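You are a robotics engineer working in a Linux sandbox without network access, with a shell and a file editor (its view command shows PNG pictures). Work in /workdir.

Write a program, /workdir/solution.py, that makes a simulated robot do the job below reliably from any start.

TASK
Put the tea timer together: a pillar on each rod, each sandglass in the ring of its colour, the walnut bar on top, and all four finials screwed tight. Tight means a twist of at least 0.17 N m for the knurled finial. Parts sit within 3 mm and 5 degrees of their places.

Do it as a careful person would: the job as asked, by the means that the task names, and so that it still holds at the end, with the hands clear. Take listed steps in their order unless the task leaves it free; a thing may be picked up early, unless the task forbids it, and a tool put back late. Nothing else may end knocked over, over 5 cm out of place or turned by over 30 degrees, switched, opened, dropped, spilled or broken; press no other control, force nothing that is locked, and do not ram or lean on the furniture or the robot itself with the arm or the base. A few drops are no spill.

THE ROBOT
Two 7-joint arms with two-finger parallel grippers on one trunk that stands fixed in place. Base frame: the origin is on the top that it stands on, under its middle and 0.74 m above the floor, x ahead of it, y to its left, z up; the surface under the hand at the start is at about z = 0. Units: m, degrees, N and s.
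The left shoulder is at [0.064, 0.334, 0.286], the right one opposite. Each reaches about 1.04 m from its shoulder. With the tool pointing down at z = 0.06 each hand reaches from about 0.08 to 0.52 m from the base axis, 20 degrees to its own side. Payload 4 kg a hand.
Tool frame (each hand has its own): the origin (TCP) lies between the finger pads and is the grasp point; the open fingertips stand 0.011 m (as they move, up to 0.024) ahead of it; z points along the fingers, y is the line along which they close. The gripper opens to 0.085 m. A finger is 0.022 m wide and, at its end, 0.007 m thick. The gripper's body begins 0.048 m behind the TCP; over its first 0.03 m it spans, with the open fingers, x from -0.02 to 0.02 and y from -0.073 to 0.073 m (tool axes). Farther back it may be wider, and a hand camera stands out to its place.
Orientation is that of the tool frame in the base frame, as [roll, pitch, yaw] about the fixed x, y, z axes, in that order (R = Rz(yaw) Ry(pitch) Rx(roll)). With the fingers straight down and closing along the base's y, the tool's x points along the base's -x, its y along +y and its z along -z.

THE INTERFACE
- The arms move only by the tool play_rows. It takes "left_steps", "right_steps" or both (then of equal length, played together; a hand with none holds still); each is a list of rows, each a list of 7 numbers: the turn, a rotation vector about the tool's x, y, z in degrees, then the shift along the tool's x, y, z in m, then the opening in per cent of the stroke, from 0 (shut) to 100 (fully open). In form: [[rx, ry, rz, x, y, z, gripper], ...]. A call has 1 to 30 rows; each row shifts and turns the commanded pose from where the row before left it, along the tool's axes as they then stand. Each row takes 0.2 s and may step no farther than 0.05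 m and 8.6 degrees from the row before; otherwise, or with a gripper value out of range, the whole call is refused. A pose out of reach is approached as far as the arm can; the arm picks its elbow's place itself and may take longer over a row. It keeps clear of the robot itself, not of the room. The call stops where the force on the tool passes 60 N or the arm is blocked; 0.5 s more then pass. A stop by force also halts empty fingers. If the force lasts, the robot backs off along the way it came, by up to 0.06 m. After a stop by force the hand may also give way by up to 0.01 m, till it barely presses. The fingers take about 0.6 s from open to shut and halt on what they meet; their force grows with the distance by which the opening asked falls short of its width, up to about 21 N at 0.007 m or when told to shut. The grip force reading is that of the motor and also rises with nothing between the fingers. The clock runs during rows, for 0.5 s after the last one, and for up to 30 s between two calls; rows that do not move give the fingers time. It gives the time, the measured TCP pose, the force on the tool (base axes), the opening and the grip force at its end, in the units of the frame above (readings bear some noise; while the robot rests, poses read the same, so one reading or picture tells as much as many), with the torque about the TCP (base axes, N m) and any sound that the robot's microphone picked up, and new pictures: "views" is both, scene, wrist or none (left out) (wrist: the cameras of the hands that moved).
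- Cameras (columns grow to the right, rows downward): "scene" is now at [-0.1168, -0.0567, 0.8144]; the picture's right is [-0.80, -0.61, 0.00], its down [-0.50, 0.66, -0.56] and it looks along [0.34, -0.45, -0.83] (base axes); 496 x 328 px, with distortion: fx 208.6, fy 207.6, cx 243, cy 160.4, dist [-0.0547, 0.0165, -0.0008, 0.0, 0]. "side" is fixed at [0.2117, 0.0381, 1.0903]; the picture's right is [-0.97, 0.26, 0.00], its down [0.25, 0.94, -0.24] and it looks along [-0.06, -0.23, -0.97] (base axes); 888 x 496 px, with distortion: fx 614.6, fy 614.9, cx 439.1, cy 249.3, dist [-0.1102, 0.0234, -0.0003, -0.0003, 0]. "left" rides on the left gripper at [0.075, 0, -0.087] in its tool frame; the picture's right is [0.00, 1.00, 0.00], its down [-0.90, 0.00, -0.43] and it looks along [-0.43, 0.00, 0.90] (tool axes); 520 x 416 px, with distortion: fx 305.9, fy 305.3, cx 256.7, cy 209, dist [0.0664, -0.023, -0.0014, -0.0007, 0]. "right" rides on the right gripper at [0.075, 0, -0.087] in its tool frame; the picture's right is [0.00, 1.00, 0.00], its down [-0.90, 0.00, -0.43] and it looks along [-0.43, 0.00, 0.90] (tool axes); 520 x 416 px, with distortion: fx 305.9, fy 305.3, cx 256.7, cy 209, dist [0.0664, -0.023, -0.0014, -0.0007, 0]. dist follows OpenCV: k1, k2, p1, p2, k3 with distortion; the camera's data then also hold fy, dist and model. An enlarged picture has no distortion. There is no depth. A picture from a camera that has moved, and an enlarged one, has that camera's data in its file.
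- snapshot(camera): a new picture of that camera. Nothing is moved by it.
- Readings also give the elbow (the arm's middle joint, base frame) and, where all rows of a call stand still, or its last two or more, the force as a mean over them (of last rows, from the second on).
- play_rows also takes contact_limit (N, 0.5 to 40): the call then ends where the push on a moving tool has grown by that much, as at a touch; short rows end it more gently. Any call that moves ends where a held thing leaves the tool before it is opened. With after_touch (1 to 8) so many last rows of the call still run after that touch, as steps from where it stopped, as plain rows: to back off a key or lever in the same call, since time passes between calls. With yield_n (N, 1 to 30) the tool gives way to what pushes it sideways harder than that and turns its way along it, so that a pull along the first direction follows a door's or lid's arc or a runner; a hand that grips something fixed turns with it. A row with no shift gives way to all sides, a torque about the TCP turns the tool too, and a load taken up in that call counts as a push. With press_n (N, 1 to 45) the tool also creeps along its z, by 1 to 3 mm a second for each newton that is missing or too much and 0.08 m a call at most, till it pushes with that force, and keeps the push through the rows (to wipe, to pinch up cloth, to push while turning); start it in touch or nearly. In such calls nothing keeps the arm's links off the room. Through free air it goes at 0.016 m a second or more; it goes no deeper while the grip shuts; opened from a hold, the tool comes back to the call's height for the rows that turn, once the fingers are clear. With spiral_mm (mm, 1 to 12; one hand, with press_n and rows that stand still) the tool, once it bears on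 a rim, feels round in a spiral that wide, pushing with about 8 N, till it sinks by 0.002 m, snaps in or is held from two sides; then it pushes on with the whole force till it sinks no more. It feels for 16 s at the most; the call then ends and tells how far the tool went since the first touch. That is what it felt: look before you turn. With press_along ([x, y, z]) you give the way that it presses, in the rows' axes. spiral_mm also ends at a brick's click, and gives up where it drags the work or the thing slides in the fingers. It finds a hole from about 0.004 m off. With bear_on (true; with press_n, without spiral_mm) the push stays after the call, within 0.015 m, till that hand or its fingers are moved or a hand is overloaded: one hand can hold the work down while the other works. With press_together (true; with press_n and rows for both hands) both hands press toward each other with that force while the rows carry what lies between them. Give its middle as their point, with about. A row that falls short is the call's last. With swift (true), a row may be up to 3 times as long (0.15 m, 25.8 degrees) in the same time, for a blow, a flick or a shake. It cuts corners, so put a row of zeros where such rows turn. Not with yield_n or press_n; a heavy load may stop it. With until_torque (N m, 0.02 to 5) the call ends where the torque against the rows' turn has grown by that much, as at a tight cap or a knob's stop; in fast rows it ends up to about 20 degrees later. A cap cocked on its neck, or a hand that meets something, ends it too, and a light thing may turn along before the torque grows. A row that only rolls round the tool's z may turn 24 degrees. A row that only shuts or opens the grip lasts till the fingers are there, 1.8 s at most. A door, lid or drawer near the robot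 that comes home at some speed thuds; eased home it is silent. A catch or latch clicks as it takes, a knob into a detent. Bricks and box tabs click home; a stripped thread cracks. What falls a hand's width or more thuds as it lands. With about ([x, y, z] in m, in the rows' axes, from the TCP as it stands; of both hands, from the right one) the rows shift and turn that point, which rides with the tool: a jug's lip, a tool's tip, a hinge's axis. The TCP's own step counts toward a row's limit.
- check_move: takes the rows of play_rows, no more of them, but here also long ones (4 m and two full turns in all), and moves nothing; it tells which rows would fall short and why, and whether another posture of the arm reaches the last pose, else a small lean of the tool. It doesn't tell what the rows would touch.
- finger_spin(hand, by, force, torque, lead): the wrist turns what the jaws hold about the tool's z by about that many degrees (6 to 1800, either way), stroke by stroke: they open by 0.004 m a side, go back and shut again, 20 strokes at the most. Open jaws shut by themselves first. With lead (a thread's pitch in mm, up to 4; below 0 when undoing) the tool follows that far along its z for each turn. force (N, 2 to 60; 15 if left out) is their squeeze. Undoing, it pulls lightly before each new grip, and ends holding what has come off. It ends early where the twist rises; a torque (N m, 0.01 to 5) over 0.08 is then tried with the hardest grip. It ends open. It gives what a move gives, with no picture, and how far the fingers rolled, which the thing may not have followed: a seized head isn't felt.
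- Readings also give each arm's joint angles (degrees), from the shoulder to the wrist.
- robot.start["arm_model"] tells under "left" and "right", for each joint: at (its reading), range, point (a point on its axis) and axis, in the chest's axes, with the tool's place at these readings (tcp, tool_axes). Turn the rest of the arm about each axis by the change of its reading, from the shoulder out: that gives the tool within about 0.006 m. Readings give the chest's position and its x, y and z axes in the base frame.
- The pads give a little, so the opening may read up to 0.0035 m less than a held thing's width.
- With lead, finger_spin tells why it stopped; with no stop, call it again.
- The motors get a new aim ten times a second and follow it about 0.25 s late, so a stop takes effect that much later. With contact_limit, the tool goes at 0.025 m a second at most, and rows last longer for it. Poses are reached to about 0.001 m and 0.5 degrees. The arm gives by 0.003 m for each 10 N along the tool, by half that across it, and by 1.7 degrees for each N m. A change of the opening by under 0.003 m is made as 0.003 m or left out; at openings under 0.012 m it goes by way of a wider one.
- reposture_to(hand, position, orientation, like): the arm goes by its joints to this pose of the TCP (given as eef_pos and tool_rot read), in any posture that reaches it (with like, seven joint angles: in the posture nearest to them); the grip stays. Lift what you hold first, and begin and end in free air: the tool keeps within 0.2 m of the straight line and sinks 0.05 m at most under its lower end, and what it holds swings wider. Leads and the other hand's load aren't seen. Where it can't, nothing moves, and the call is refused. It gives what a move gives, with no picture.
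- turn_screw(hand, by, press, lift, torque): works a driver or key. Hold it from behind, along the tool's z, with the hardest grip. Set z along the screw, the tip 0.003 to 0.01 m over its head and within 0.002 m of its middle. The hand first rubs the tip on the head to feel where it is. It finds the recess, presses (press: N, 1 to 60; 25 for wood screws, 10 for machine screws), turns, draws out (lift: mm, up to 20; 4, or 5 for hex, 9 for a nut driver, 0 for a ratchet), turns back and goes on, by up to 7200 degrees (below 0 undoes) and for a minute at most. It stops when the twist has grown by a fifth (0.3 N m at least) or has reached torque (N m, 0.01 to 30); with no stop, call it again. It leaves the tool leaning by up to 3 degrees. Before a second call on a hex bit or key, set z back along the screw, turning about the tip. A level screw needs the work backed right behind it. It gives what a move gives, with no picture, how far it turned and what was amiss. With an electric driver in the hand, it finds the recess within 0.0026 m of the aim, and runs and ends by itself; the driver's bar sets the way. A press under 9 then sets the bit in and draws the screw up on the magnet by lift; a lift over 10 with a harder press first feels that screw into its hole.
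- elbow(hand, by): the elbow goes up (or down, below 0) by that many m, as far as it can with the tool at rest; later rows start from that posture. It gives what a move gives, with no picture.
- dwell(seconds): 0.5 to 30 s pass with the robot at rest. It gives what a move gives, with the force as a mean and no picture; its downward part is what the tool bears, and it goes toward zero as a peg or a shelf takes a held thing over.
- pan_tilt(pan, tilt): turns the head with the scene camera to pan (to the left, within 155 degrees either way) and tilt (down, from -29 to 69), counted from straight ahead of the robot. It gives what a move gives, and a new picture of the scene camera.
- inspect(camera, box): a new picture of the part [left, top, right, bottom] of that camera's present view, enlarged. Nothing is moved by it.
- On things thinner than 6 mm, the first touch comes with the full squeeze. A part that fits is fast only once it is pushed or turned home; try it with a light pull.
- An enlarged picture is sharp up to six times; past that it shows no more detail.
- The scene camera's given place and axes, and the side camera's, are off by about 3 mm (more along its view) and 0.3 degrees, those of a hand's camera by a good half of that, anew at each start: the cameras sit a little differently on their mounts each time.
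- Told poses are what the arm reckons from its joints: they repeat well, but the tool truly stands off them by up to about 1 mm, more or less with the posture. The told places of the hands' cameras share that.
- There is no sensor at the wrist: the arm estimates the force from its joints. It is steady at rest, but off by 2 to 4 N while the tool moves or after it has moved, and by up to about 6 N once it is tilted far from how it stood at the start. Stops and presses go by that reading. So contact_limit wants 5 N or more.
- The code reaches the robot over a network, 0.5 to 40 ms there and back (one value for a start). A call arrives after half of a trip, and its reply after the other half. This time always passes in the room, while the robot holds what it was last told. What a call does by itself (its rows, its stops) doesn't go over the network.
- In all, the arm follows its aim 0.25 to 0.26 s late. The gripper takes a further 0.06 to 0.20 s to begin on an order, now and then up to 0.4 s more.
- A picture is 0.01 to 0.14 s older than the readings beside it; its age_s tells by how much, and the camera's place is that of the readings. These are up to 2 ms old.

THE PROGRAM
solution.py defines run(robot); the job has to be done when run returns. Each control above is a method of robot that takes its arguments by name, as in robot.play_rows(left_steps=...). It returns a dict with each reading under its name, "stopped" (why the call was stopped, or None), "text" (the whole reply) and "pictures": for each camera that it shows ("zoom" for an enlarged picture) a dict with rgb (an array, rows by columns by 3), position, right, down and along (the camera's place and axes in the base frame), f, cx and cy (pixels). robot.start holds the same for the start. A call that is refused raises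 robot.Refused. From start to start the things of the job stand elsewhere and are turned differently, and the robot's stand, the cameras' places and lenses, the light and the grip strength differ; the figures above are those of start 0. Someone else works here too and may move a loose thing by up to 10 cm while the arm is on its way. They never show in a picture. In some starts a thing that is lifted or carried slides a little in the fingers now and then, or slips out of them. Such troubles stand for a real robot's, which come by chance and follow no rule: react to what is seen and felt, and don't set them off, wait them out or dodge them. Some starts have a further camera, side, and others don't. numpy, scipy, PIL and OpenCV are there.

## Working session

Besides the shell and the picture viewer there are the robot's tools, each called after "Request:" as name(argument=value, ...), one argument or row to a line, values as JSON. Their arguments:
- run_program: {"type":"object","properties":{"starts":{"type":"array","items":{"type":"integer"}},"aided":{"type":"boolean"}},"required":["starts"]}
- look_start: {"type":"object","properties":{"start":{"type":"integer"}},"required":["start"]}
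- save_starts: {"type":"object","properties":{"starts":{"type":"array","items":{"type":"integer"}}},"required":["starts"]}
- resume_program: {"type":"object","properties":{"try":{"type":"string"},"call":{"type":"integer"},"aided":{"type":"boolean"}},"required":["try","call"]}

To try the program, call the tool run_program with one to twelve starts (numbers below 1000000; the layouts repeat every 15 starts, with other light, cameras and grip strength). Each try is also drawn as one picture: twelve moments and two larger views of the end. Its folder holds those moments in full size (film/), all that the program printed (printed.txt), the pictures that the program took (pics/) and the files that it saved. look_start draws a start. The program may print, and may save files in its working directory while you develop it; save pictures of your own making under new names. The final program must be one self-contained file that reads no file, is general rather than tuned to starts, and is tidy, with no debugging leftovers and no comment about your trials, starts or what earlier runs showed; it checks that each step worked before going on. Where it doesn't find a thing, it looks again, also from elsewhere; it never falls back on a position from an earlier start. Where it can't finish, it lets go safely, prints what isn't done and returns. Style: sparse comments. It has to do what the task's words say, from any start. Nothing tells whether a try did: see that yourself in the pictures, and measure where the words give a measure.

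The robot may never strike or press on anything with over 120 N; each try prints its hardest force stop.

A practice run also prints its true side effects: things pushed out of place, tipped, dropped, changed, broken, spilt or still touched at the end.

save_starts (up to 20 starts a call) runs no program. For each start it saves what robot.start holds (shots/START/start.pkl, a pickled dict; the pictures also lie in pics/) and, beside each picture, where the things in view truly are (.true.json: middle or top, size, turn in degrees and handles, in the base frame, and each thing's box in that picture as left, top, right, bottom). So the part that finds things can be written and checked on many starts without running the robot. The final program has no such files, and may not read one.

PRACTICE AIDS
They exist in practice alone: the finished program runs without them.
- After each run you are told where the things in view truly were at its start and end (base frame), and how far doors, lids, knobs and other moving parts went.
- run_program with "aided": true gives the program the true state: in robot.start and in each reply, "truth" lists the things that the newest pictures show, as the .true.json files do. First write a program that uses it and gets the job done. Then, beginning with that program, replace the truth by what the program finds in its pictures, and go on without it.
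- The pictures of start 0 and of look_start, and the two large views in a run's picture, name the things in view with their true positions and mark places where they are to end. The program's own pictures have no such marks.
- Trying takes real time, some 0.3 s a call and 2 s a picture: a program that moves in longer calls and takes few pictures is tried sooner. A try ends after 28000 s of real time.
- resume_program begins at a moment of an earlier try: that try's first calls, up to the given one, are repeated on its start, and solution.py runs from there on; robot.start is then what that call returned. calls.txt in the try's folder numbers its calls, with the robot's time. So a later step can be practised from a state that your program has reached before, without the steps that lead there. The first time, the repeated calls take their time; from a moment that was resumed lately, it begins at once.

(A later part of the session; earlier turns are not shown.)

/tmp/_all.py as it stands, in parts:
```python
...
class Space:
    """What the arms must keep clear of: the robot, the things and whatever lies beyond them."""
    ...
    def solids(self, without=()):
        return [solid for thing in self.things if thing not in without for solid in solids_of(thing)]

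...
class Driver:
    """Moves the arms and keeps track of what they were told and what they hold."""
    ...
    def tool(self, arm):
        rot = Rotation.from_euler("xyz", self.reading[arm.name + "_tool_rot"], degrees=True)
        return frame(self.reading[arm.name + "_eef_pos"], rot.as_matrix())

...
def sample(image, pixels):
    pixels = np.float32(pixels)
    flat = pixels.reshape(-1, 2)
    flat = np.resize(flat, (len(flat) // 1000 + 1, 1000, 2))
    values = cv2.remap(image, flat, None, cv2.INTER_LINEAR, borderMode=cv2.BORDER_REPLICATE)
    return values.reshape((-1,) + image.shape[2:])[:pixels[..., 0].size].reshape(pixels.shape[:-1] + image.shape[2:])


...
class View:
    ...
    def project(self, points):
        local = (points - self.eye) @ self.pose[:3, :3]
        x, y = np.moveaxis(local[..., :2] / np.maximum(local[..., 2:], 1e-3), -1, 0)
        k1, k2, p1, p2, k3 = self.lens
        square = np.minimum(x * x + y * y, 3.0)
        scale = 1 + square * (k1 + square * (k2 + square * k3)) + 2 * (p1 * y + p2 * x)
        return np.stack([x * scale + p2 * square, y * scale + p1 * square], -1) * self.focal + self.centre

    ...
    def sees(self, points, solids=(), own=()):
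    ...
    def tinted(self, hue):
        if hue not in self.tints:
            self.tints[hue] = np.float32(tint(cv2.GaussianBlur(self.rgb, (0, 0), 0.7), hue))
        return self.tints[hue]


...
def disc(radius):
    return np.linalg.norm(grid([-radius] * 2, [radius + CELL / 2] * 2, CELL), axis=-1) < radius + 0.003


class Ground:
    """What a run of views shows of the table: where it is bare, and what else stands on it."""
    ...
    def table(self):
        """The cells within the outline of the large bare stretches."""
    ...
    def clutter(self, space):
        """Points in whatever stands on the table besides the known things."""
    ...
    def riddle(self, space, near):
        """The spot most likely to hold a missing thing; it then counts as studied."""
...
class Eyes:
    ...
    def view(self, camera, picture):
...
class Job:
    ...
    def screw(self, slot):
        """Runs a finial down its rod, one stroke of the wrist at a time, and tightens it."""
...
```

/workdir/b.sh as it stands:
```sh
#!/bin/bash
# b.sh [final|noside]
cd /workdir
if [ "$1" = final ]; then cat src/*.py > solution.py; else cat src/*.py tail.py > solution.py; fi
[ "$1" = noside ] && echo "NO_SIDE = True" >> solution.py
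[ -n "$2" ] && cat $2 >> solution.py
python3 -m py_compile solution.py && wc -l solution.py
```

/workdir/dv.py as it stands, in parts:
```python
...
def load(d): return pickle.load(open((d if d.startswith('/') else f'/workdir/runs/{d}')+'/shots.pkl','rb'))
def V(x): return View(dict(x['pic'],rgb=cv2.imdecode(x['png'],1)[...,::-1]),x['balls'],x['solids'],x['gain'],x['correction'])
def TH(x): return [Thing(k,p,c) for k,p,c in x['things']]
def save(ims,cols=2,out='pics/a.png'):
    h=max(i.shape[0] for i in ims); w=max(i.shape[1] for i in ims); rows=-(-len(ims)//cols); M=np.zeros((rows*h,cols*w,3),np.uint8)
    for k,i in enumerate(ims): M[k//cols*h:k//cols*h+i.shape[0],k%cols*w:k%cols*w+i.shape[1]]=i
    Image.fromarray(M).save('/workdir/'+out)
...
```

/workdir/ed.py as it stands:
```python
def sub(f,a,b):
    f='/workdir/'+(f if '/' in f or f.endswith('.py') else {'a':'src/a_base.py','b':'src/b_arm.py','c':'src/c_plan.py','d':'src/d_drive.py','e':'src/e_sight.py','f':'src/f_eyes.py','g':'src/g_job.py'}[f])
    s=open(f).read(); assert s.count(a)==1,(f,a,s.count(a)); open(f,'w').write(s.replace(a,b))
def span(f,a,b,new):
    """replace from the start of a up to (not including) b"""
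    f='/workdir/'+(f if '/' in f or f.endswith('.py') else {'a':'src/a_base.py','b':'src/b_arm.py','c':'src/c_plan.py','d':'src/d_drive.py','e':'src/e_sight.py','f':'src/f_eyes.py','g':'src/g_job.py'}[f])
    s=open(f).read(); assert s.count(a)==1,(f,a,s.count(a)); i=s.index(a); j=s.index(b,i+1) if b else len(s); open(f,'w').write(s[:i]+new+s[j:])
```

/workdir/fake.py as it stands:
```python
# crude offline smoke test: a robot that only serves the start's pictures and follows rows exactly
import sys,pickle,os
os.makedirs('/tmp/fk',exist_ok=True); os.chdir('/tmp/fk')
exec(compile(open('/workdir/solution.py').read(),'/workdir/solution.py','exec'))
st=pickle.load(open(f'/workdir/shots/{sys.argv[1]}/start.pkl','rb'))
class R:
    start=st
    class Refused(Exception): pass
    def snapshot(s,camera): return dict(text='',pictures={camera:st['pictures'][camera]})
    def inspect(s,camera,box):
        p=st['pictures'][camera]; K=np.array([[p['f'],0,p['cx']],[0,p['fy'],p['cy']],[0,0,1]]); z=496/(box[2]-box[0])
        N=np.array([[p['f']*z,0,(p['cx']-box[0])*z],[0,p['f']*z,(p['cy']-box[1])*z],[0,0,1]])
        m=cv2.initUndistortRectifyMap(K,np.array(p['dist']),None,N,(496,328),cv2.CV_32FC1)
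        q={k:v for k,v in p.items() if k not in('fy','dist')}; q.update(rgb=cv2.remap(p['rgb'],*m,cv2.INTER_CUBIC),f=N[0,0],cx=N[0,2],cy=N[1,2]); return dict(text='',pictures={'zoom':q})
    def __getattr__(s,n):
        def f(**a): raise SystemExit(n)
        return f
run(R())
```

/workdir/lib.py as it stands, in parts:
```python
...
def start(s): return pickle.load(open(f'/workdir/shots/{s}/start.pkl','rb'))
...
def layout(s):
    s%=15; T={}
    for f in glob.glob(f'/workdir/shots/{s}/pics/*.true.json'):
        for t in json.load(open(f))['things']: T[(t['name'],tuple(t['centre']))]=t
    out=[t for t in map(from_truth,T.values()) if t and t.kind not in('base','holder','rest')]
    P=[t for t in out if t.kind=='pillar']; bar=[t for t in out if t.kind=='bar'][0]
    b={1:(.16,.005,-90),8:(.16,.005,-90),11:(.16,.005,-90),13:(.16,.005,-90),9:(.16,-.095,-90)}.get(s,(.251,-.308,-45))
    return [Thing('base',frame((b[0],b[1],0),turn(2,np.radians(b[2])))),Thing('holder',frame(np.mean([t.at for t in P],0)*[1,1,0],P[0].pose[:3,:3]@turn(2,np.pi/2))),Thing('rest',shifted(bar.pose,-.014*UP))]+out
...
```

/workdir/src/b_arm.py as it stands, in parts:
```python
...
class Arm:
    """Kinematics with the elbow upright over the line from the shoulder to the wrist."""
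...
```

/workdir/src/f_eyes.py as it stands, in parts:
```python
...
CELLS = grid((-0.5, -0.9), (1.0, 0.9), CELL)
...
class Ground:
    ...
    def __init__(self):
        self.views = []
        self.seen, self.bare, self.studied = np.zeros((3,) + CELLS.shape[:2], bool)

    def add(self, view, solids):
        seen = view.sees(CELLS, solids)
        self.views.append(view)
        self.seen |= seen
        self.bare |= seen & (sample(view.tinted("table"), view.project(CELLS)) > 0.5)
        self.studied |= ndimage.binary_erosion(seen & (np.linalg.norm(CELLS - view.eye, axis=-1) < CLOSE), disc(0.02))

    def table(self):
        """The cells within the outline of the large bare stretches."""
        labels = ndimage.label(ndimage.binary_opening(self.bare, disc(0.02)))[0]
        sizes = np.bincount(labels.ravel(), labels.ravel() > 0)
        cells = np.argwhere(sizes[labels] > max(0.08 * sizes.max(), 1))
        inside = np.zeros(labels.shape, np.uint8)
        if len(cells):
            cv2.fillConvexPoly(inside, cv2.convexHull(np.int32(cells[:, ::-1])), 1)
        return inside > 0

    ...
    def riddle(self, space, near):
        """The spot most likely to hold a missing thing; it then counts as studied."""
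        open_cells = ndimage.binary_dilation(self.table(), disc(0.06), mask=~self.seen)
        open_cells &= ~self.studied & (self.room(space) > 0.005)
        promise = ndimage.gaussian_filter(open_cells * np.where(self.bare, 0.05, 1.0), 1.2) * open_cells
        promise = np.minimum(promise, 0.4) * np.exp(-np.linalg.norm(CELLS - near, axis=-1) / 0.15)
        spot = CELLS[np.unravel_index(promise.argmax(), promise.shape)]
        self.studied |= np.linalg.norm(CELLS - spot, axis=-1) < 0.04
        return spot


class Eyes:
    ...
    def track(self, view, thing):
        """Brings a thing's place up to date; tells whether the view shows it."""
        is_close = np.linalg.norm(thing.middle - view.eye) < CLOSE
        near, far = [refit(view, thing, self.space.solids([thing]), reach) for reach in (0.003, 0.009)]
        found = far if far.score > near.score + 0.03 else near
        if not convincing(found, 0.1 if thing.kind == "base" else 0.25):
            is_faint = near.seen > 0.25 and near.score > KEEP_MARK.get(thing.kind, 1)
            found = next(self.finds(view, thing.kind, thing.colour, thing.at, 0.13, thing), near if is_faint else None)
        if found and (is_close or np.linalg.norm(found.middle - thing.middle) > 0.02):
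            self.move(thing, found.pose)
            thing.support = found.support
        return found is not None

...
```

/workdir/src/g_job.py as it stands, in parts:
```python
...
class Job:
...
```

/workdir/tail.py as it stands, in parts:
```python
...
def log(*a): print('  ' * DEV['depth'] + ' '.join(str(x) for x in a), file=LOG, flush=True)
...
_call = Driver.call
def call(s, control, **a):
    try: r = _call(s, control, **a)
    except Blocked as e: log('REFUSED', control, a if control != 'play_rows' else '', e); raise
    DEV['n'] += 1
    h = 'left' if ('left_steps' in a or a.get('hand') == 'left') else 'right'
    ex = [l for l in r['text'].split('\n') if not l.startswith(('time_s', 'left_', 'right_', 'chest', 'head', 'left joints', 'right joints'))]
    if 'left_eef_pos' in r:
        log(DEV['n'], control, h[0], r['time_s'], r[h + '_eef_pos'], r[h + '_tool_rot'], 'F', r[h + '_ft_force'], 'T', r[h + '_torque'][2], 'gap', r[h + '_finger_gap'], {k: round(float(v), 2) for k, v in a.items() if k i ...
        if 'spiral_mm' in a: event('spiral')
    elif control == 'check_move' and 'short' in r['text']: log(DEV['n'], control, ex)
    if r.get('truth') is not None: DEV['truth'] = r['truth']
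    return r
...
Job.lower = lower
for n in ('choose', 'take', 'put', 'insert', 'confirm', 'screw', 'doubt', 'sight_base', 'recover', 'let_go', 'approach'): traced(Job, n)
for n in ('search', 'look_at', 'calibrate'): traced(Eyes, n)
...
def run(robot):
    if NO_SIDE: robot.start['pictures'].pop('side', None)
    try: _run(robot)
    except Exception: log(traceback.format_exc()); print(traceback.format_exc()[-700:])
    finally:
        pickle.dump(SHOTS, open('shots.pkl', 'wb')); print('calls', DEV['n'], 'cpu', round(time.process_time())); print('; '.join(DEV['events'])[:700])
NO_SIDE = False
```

View /workdir/pics/a.png

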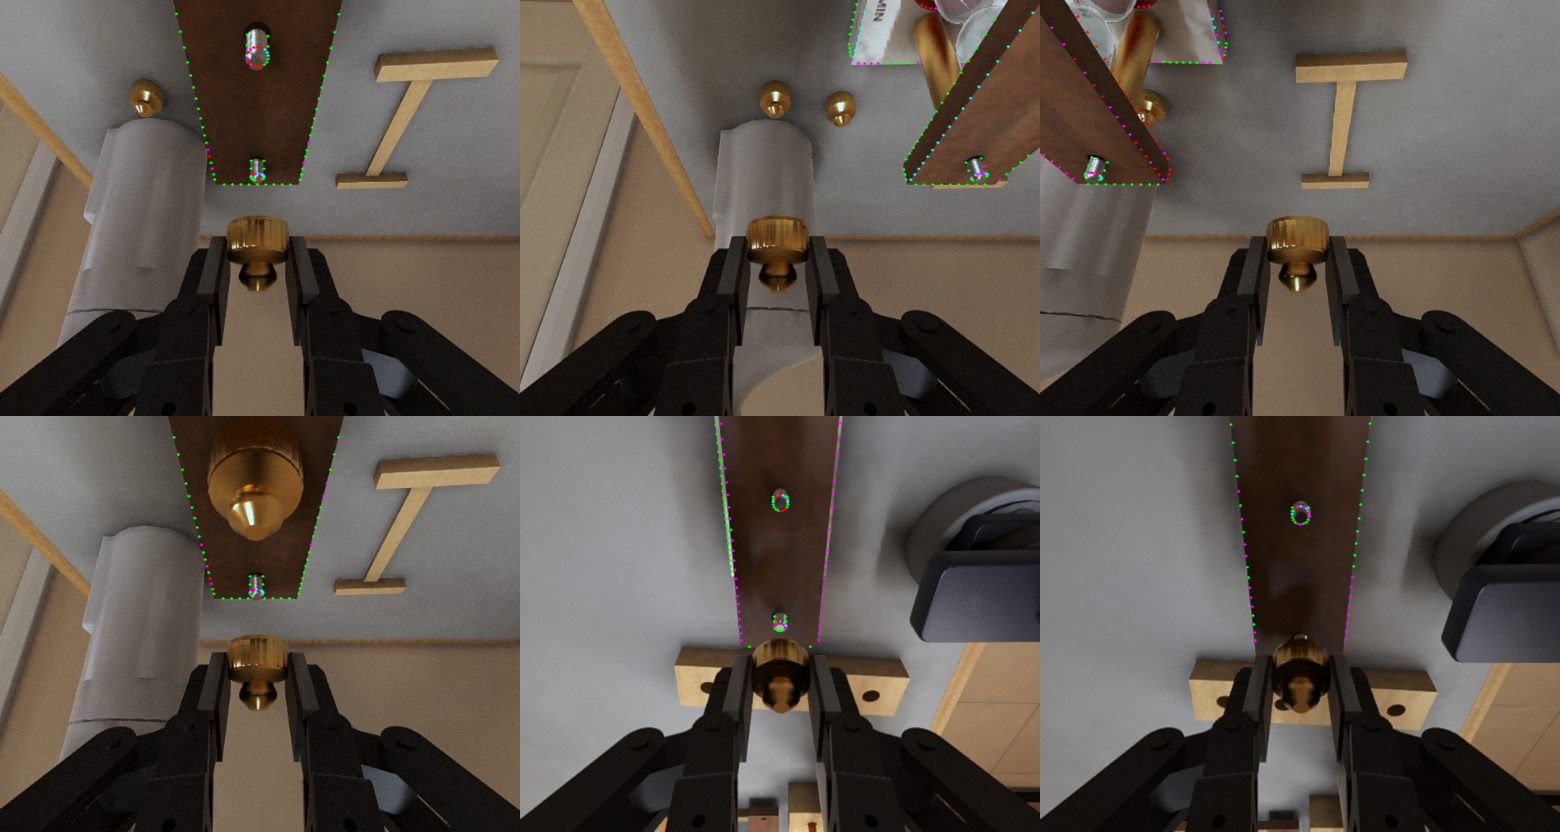

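```bash
cd /workdir && python3 - <<'E'
from ed import *
sub('f','0.1 if thing.kind == "base" else 0.25','0.06 if thing.kind == "base" else 0.25')
sub('tail.py',"""'gap', r[h + '_finger_gap'],""","""'gap', r[h + '_finger_gap'], 'gf', r[h + '_gripper_force'],""")
sub('tail.py',"""for n in ('choose', 'take',""","""def true_yaw(d, arm):
    if DEV['truth'] is None: return ''
    T = _call(d, 'snapshot', camera=arm.name).get('truth') or []; DEV['n'] += 1; p = d.tool(arm)[:3, 3]
    return [(t['yaw'], t['centre'][2]) for t in T if 'finial' in t['name'] and np.hypot(*(p - t['centre'])[:2]) < 0.02] + [t['yaw'] for t in T if 'timer base' in t['name']]
_twist, _wind = Driver.twist, Driver.wind
def twist(s, arm, pose, angle, torque):
    a = true_yaw(s, arm); r = _twist(s, arm, pose, angle, torque); log('TWIST', arm.name, torque, r, round(s.reading['fingers rolled']), a, true_yaw(s, arm)); DEV['tw'] = DEV.get('tw', '') + (f'{torque} ' if r else '.'); return r
def wind(s, arm, pose, angle, dip=0.0):
    _wind(s, arm, pose, angle, dip)
    if dip: log('PRESSED', true_yaw(s, arm))
Driver.twist, Driver.wind = twist, wind
for n in ('choose', 'take',""")
sub('tail.py',"""print('calls', DEV['n'], 'cpu', round(time.process_time()));""","""print('calls', DEV['n'], 'cpu', round(time.process_time()), DEV.get('tw', ''));""")
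E
grep -v "^ *[0-9]* \(play_rows\|check_move\)" runs/013_start1/log.txt | cut -c1-190 | head -90
```

```text
> search()
  view0 call 1 side
  NEW <base [ 0.1562  0.0027 -0.    ] tilt 0.0 yaw -89.9 sc 0.71/1.00>
  NEW <holder [0.1702 0.1833 0.    ] tilt 0.0 yaw -0.0 sc 0.86/1.00>
  NEW <walnut bar [ 0.3089 -0.2881  0.014 ] tilt 0.0 yaw 87.5 sc 0.88/0.77>
  NEW <rest [ 0.3089 -0.2881  0.    ] tilt 0.0 yaw 87.5 sc 0.00/0.00>
  NEW <yellow sandglass [ 0.0094  0.1941 -0.    ] tilt 0.0 yaw 0.0 sc 0.54/1.00>
  NEW <red sandglass [0.2146 0.3395 0.    ] tilt 0.0 yaw -0.0 sc 0.88/1.00>
  NEW <pillar [0.2572 0.1827 0.012 ] tilt 0.1 yaw -0.0 sc 0.53/0.73>
  NEW <pillar [0.0837 0.1836 0.012 ] tilt 0.1 yaw -0.0 sc 0.38/0.73>
  NEW <pillar [0.1983 0.1844 0.012 ] tilt 1.0 yaw -0.0 sc 0.37/0.75>
  NEW <pillar [0.1418 0.1829 0.012 ] tilt 0.1 yaw -0.0 sc 0.37/0.73>
  NEW <finial [-0.0265 -0.1041 -0.    ] tilt 0.0 yaw -0.0 sc 0.81/1.00>
  NEW <finial [ 0.0055 -0.2518 -0.    ] tilt 0.0 yaw -0.0 sc 0.77/1.00>
  NEW <finial [ 0.1642 -0.199  -0.    ] tilt 0.0 yaw -0.0 sc 0.77/1.00>
  NEW <finial [ 0.2413 -0.1435 -0.    ] tilt 0.0 yaw 0.0 sc 0.76/1.00>
  missing [('glass', 'green')] clutter 64 [7.7s]
  view1 call 11 scene
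  missing [('glass', 'green')] clutter 719 [3.4s]
  view2 call 12 left
  missing [('glass', 'green')] clutter 2382 [1.0s]
  view3 call 13 right
  missing [('glass', 'green')] clutter 2382 [0.9s]
  > look_at([0.07 0.01 0.  ])
    14 reposture_to r 23.9 [0.0809, 0.0161, 0.1988] [179.9, -0.1, 30.1] F [0.5, -0.3, 0.7] T -0.1 gap 0.0852   [87.9, 12.9, 1.7, 113.7, -0.3, 53.4, -55.9]
    view4 call 15 right
  < look_at = view4
  track base True sc 0.40/0.90 at [0.1588 0.0067 0.    ] d [2.6 4.  0. ] tilt 0.0 yaw -89.99
  track finial True sc 0.74/1.00 at [-0.0251 -0.1006 -0.    ] d [ 1.5  3.5 -0. ] tilt 0.0
  track finial True sc 0.71/0.87 at [ 0.1672 -0.1966 -0.    ] d [ 3.   2.3 -0. ] tilt 0.0
  missing [('glass', 'green')] clutter 2382 [1.0s]
  > look_at([ 0.06 -0.03  0.  ])
    16 reposture_to r 27.0 [0.1292, 0.0099, 0.1828] [-179.8, 20.0, 30.0] F [0.7, -0.3, 1.0] T -0.04 gap 0.0852   [66.8, 24.9, -0.9, 103.3, -12.7, 68.3, -31.2]
    view5 call 17 right
  < look_at = view5
  track base True sc 0.81/0.79 at [0.1591 0.0067 0.    ] d [0.2 0.  0. ] tilt 0.0 yaw -90.03
  track finial True sc 0.72/0.81 at [-0.0255 -0.1002 -0.    ] d [-0.4  0.4 -0. ] tilt 0.0
  track finial True sc 0.78/1.00 at [ 0.1672 -0.1965 -0.    ] d [-0.   0.1 -0. ] tilt 0.0
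  missing [('glass', 'green')] clutter 2382 [1.5s]
  > look_at([-0.04 -0.05 -0.  ])
    18 reposture_to r 31.1 [0.1152, -0.1394, 0.1981] [179.8, 35.1, -30.3] F [1.7, -0.6, 0.5] T -0.05 gap 0.0852   [27.7, 6.2, 2.3, 137.3, -32.5, 62.5, -33.7]
    view6 call 19 right
  < look_at = view6
  track yellow sandglass True sc 0.73/0.92 at [0.0145 0.2026 0.    ] d [5.1 8.5 0. ] tilt 0.0
  track finial True sc 0.76/1.00 at [-0.0225 -0.099  -0.    ] d [ 3.   1.2 -0. ] tilt 0.0
  track finial True sc 0.29/1.00 at [ 0.01  -0.248  0.   ] d [4.5 3.8 0. ] tilt 0.0
  missing [('glass', 'green')] clutter 2382 [1.4s]
  > look_at([-0.06  0.01 -0.  ])
    < way_to(left, [-2.2999 -0.0776  0.      2.477   0.4712  0.5258  2.0281]) = ([-0.0559  0.2688  0.5498  1.4783 -0.1414  1.4364 -2.6477], [-0.0186  0.2289  0.5483  1.4914 -0.1492  1.5457 -
    20 reposture_to l 33.9 [0.4046, 0.4643, 0.3511] [-176.2, -3.8, -175.8] F [0.6, -1.1, -0.7] T 0.18 gap 0.0852   [2.3, 12.1, 32.7, 86.5, -8.3, 88.5, -153.6]
    21 reposture_to l 39.5 [0.3533, 0.1795, 0.2763] [-177.9, -5.2, 22.2] F [0.6, 0.9, -0.8] T 0.32 gap 0.0852   [44.3, 4.0, 13.3, 108.8, 4.9, 66.0, -55.4]
    22 reposture_to l 45.2 [0.1101, 0.0513, 0.2175] [-164.6, 2.6, -147.1] F [2.0, -0.7, -1.4] T 0.03 gap 0.0852   [92.0, -4.6, 0.7, 131.7, 16.0, 42.6, 45.3]
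    23 reposture_to l 48.3 [0.0601, 0.0925, 0.1796] [-175.7, 15.8, 143.9] F [0.5, -0.6, -0.8] T 0.28 gap 0.0852   [107.6, -5.3, 0.3, 141.8, 23.1, 36.4, 91.5]
    24 reposture_to l 50.4 [-0.0595, 0.0896, 0.1828] [180.0, 19.9, 90.1] F [2.2, -1.1, -0.9] T -0.06 gap 0.0852   [126.2, -4.3, -4.7, 141.7, 26.0, 29.9, 117.7]
    view7 call 25 left
  < look_at = view7
  missing [('glass', 'green')] clutter 2382 [1.4s]
  > look_at([-0.04 -0.1  -0.  ])
    26 reposture_to r 54.6 [0.0398, -0.0997, 0.1827] [179.9, 19.9, -0.2] F [-0.4, -0.1, 0.4] T 0.12 gap 0.0852   [65.5, 4.7, -4.2, 132.8, -23.4, 52.2, -53.8]
    view8 call 27 right
  < look_at = view8
  track finial True sc 0.67/1.00 at [-0.0235 -0.0994 -0.    ] d [-1.1 -0.4  0. ] tilt 0.0
  track finial True sc 0.71/1.00 at [ 0.009  -0.2482  0.    ] d [-1.  -0.2 -0. ] tilt 0.0
  missing [('glass', 'green')] clutter 34955 [1.2s]
  > look_at([-0.09 -0.02 -0.  ])
    > park(right, [..], [..])
      28 reposture_to r 58.5 [0.3614, -0.0781, 0.3119] [179.8, -0.1, -13.8] F [-0.3, 0.0, 0.4] T -0.13 gap 0.0852   [39.1, 12.1, -0.8, 91.8, 0.3, 76.2, -53.8]
    < park = True
    < way_to(left, [-1.2784  0.7163  0.      1.3541 -0.404   1.5451 -0.6455]) = ([-2.2026 -0.075  -0.0838  2.4731  0.4538  0.5219  2.0543], [-2.1326 -0.1213 -0.0832  2.3884  0.4082  0.5667  
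    29 reposture_to l 60.3 [-0.0621, 0.0556, 0.2177] [-174.3, 22.7, 100.7] F [0.6, 1.1, -2.8] T 0.25 gap 0.0852   [123.5, -6.9, -2.6, 136.8, 22.8, 32.2, 116.8]
    30 reposture_to l 62.3 [-0.0223, 0.0926, 0.2269] [-178.7, 8.1, 147.6] F [-0.2, -1.1, -0.8] T 0.22 gap 0.0852   [115.8, -3.3, -2.7, 126.6, 9.6, 55.2, 88.5]
    31 reposture_to l 65.0 [-0.0137, 0.241, 0.2747] [134.1, 21.7, -151.5] F [0.6, -1.5, -2.7] T 0.52 gap 0.0852   [98.0, 13.6, 1.9, 120.8, -11.7, 94.3, 50.7]
    32 reposture_to l 71.0 [0.1424, 0.0056, 0.2386] [-171.9, 13.4, -12.2] F [0.3, 0.1, -2.0] T 0.42 gap 0.0852   [69.6, 18.1, 0.4, 100.2, -7.0, 76.0, -53.5]
    33 reposture_to l 72.7 [0.0656, -0.11, 0.1987] [179.9, 35.2, -30.2] F [0.4, 0.3, -1.6] T 0.52 gap 0.0852   [72.3, 41.2, -1.4, 77.5, -22.5, 88.4, -37.2]
    view9 call 34 left
  < look_at = view9
  track yellow sandglass True sc 0.78/1.00 at [ 0.013   0.2002 -0.    ] d [-1.5 -2.4 -0. ] tilt 0.0
  track finial True sc 0.76/1.00 at [-0.0227 -0.102  -0.    ] d [ 0.8 -2.6  0. ] tilt 0.0
  missing [('glass', 'green')] clutter 34513 [1.4s]
  > look_at([-0.05  0.2  -0.  ])
    < way_to(left, [-1.3473  0.0413  0.      2.3623 -0.3025  1.0017 -0.626 ]) = ([-1.2619  0.7191 -0.0244  1.3526 -0.3927  1.5429 -0.6493], [-1.2103  0.3124 -0.0087  2.0307 -0.3189  1.1677 -
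    35 reposture_to l 76.8 [0.0636, 0.062, 0.1886] [-177.7, 25.9, -22.6] F [0.4, -0.7, -0.9] T 0.35 gap 0.0852   [69.7, 17.8, 0.4, 116.5, -18.5, 66.9, -35.6]
    36 reposture_to l 78.3 [0.0194, 0.1597, 0.1827] [180.0, 20.0, -30.0] F [0.6, -2.1, -1.7] T 0.39 gap 0.0852   [73.0, 2.5, -4.0, 135.2, -17.0, 57.4, -35.9]
    view10 call 37 left
  < look_at = view10
  track yellow sandglass True sc 0.65/1.00 at [ 0.0137  0.1961 -0.    ] d [ 0.7 -4.1 -0. ] tilt 0.0
  track pillar True sc 0.15/0.73 at [0.0881 0.1855 0.012 ] d [4.5 2.  0. ] tilt 0.1
  missing [('glass', 'green')] clutter 34417 [1.2s]
  > look_at([-0.13  0.01 -0.  ])
    < way_to(left, [-1.0897  0.3519  0.      2.0315 -0.5921  1.1459 -0.733 ]) = ([-1.2741  0.0436 -0.0698  2.3597 -0.2967  1.0018 -0.6266], [-1.1681  0.1506 -0.0499  2.1852 -0.3461  0.974  -
```

```bash
cd /workdir && grep -v "^ *[0-9]* \(play_rows\|check_move\|reposture\)" runs/013_start1/log.txt | grep "look_at(\|missing\|NEW\|> cal" | cut -c1-120 | sed -n 19,60p; cat > t9.py <<'E'
from dv import *
run=sys.argv[1]; S=load(run); s=int(run.split('start')[1]); st=start(s%15); arms=[Arm(h,st) for h in('left','right')]
sp=Space(arms,st); G=Ground(); ims=[]
def pix(p): return (int((0.9-p[1])/CELL*3),int((1.0-p[0])/CELL*3))
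for i in range(int(sys.argv[2]),max(map(int,sys.argv[3:]))+1):
    sp.things=TH(S[i+1]); G.add(V(S[i]),sp.solids())
    if str(i) in sys.argv[3:]:
        C=G.clutter(sp); im=np.zeros(G.seen.shape+(3,),np.uint8); im[G.seen]=(110,50,50); im[G.bare]=(150,150,150); im[G.table()]+=np.uint8([0,0,90]); im[G.studied]+=np.uint8([0,40,0])
        for p in C: im[int(round((p[0]+.5)/CELL)),int(round((p[1]+.9)/CELL))]=(255,int(255-p[2]*1000),0)
        im=cv2.resize(im[::-1,::-1],None,fx=3,fy=3,interpolation=0)
        for t in layout(s): cv2.circle(im,pix(t.at),3,(0,255,0) if t.colour=='green' else (255,255,255),-1)
        ims.append(cv2.putText(im,f'{i} {len(C)}',(4,14),0,.5,(255,255,0)))
save(ims+[cv2.resize(np.uint8(np.clip(V(S[int(sys.argv[2])]).rgb,0,255)),(540,302))],3)
E
python3 t9.py 013_start1 0 0 1 3 7 8
```

```text
  > look_at([0.07 0.01 0.  ])
  missing [('glass', 'green')] clutter 2382 [1.0s]
  > look_at([ 0.06 -0.03  0.  ])
  missing [('glass', 'green')] clutter 2382 [1.5s]
  > look_at([-0.04 -0.05 -0.  ])
  missing [('glass', 'green')] clutter 2382 [1.4s]
  > look_at([-0.06  0.01 -0.  ])
  missing [('glass', 'green')] clutter 2382 [1.4s]
  > look_at([-0.04 -0.1  -0.  ])
  missing [('glass', 'green')] clutter 34955 [1.2s]
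  > look_at([-0.09 -0.02 -0.  ])
  missing [('glass', 'green')] clutter 34513 [1.4s]
  > look_at([-0.05  0.2  -0.  ])
  missing [('glass', 'green')] clutter 34417 [1.2s]
  > look_at([-0.13  0.01 -0.  ])
  missing [('glass', 'green')] clutter 33603 [1.1s]
  > look_at([-0.05  0.24 -0.  ])
  NEW <green sandglass [ 0.1417  0.3802 -0.    ] tilt 0.0 yaw -0.0 sc 0.89/1.00>
  missing [] clutter 34224 [0.9s]
> calibrate(left, <base [0.1591 0.0067 0.    ] tilt 0.0 yaw -90.0 sc 0.71/1.00>)
  missing [] clutter 34200 [0.6s]
  missing [] clutter 34200 [0.6s]
  missing [] clutter 34200 [0.6s]
> calibrate(right, <base [0.1603 0.0056 0.    ] tilt 0.0 yaw -89.8 sc 0.71/1.00>)
  missing [] clutter 34200 [0.6s]
  missing [] clutter 34182 [0.5s]
  missing [] clutter 34190 [0.6s]
    > look_at([ 0.1602 -0.0551  0.0655], ([0.1838 0.0322 0.3262]))
```

View /workdir/pics/a.png

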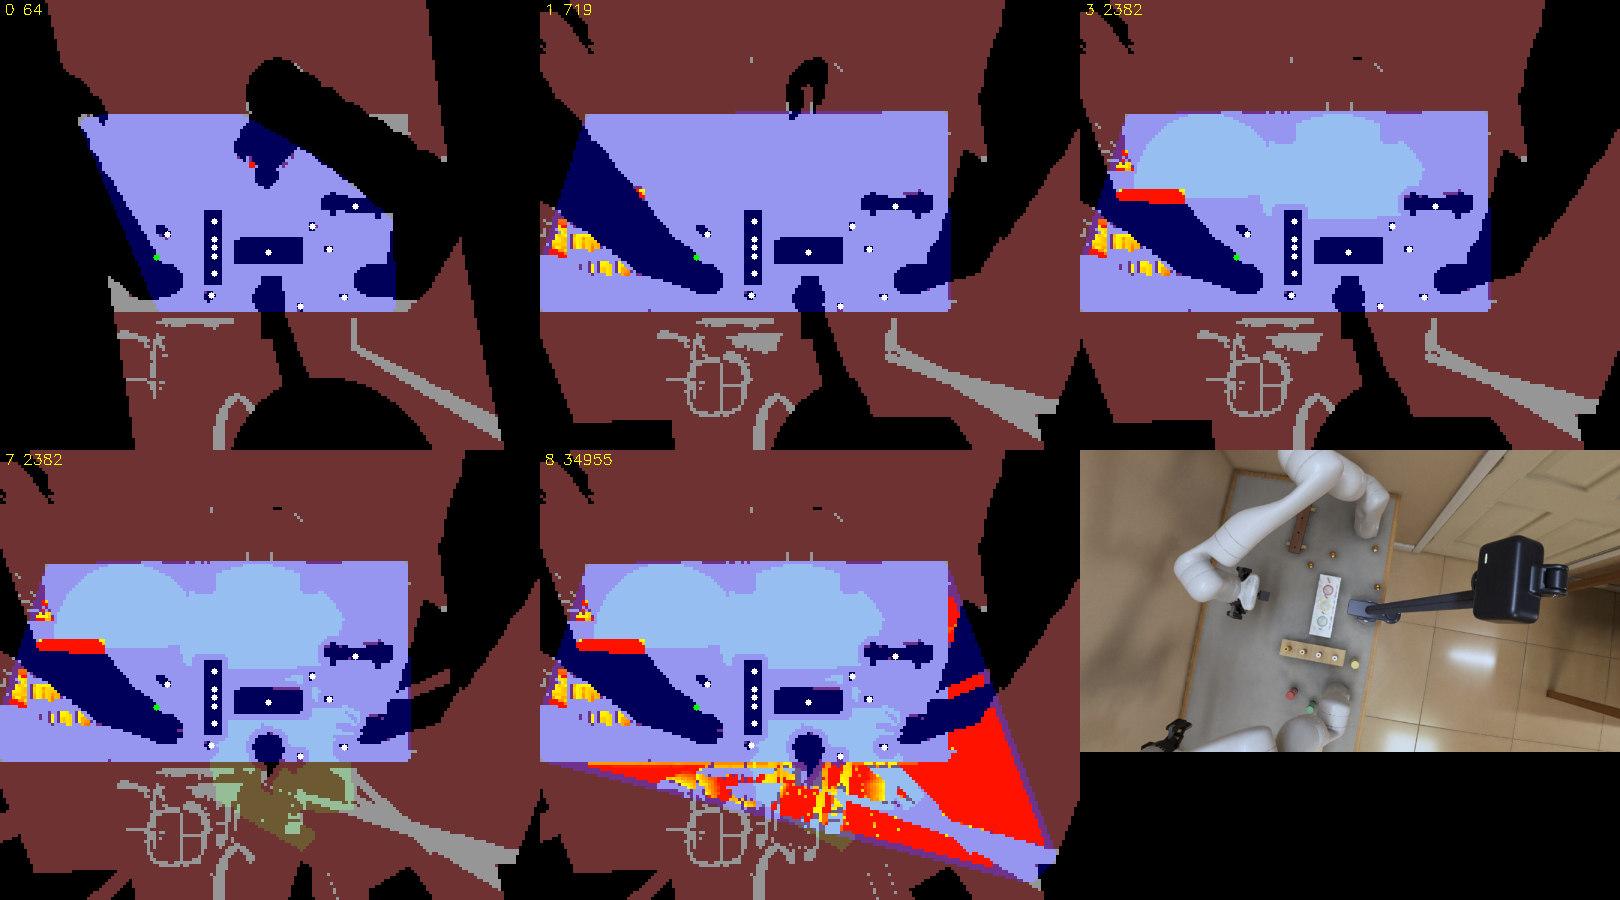

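```bash
cd /workdir && python3 - <<'E'
from ed import *
span('f','        self.seen, self.bare, self.studied =','        self.studied |= ndimage','''        self.seen, self.bare, self.studied = np.zeros((3,) + CELLS.shape[:2], bool)
        self.votes = np.zeros(CELLS.shape[:2])

    def add(self, view, solids):
        seen = view.sees(CELLS, solids)
        bare = seen & (sample(view.tinted("table"), view.project(CELLS)) > 0.5)
        self.views.append(view)
        self.seen |= seen
        self.bare |= bare
        self.votes += 2 * bare - seen
''')
sub('f','ndimage.binary_opening(self.bare, disc(0.02))','ndimage.binary_opening(self.votes > 0, disc(0.02))')
sub('f','''        promise = ndimage.gaussian_filter(open_cells * np.where(self.bare, 0.05, 1.0), 1.2) * open_cells
        promise = np.minimum(promise, 0.4) * np.exp(-np.linalg.norm(CELLS - near, axis=-1) / 0.15)
''','''        promise = ndimage.gaussian_filter(open_cells * np.where(self.bare, 0.05, 1.0 + self.seen), 2.2) * open_cells
        promise = np.minimum(promise, 0.8) * np.exp(-np.linalg.norm(CELLS - near, axis=-1) / 0.2)
''')
E
python3 t9.py 013_start1 0 0 3 8 12 15
cat > t10.py <<'E'
from dv import *
for run in ('013_start1','013_start0','013_start2','013_start9'):
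    S=load(run); s=int(run.split('start')[1]); st=start(s%15); arms=[Arm(h,st) for h in('left','right')]
    for first in (0,1):
        sp=Space(arms,st); G=Ground(); sp.things=TH(S[4])
        for i in range(first,4): G.add(V(S[i]),sp.solids())
        near=np.mean([t.at for t in sp.things],0); out=[]
        for k in range(6): p=G.riddle(sp,near); out.append(p[:2].round(2).tolist()); G.studied|=np.linalg.norm(CELLS-p,axis=-1)<.1
        print(run,first,G.table().sum(),out)
E
python3 t10.py
cat > x2.py <<'E'
_assemble = Job.assemble
def assemble(s):
    _assemble(s); log('SECOND PASS'); DEV['tw'] += '| '
    for slot in s.slots:
        if slot.kind == 'finial': s.screw(slot)
Job.assemble = assemble
E
./b.sh dev x2.py && python3 fake.py 1; tail -5 /tmp/fk/log.txt | cut -c1-200
```

```text
013_start1 0 8320 [[-0.07, -0.02], [0.07, -0.01], [0.13, 0.39], [0.12, -0.41], [0.2, 0.49], [0.24, -0.47]]
013_start1 1 8311 [[0.09, 0.0], [-0.07, 0.02], [0.13, 0.38], [0.04, 0.22], [0.12, -0.38], [0.35, -0.28]]
013_start0 0 8079 [[0.07, -0.41], [-0.1, 0.0], [-0.21, -0.01], [-0.12, 0.1], [-0.04, 0.19], [0.15, 0.25]]
013_start0 1 6314 [[0.15, -0.38], [0.22, -0.48], [0.15, -0.19], [0.1, -0.48], [0.27, -0.26], [0.24, -0.6]]
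013_start2 0 8218 [[0.06, -0.41], [-0.09, 0.0], [-0.08, 0.13], [-0.02, 0.22], [-0.22, 0.07], [-0.14, 0.21]]
013_start2 1 7176 [[0.14, -0.38], [0.22, -0.47], [0.26, -0.25], [0.16, -0.16], [0.25, -0.58], [0.1, -0.49]]
013_start9 0 8729 [[-0.07, -0.03], [0.07, -0.01], [0.12, 0.38], [0.09, -0.4], [0.2, -0.47], [0.25, 0.45]]
013_start9 1 8763 [[0.08, 0.0], [-0.07, -0.02], [0.21, -0.02], [0.12, -0.38], [0.12, 0.38], [0.35, 0.19]]
1873 solution.py
calls 13 cpu 23 

  view3 call 13 right
  missing [('glass', 'green')] clutter 2303 [1.5s]
  > look_at([-0.07 -0.02 -0.  ])
    > park(right, [..], [..])
      > let_go()reposture_to
```

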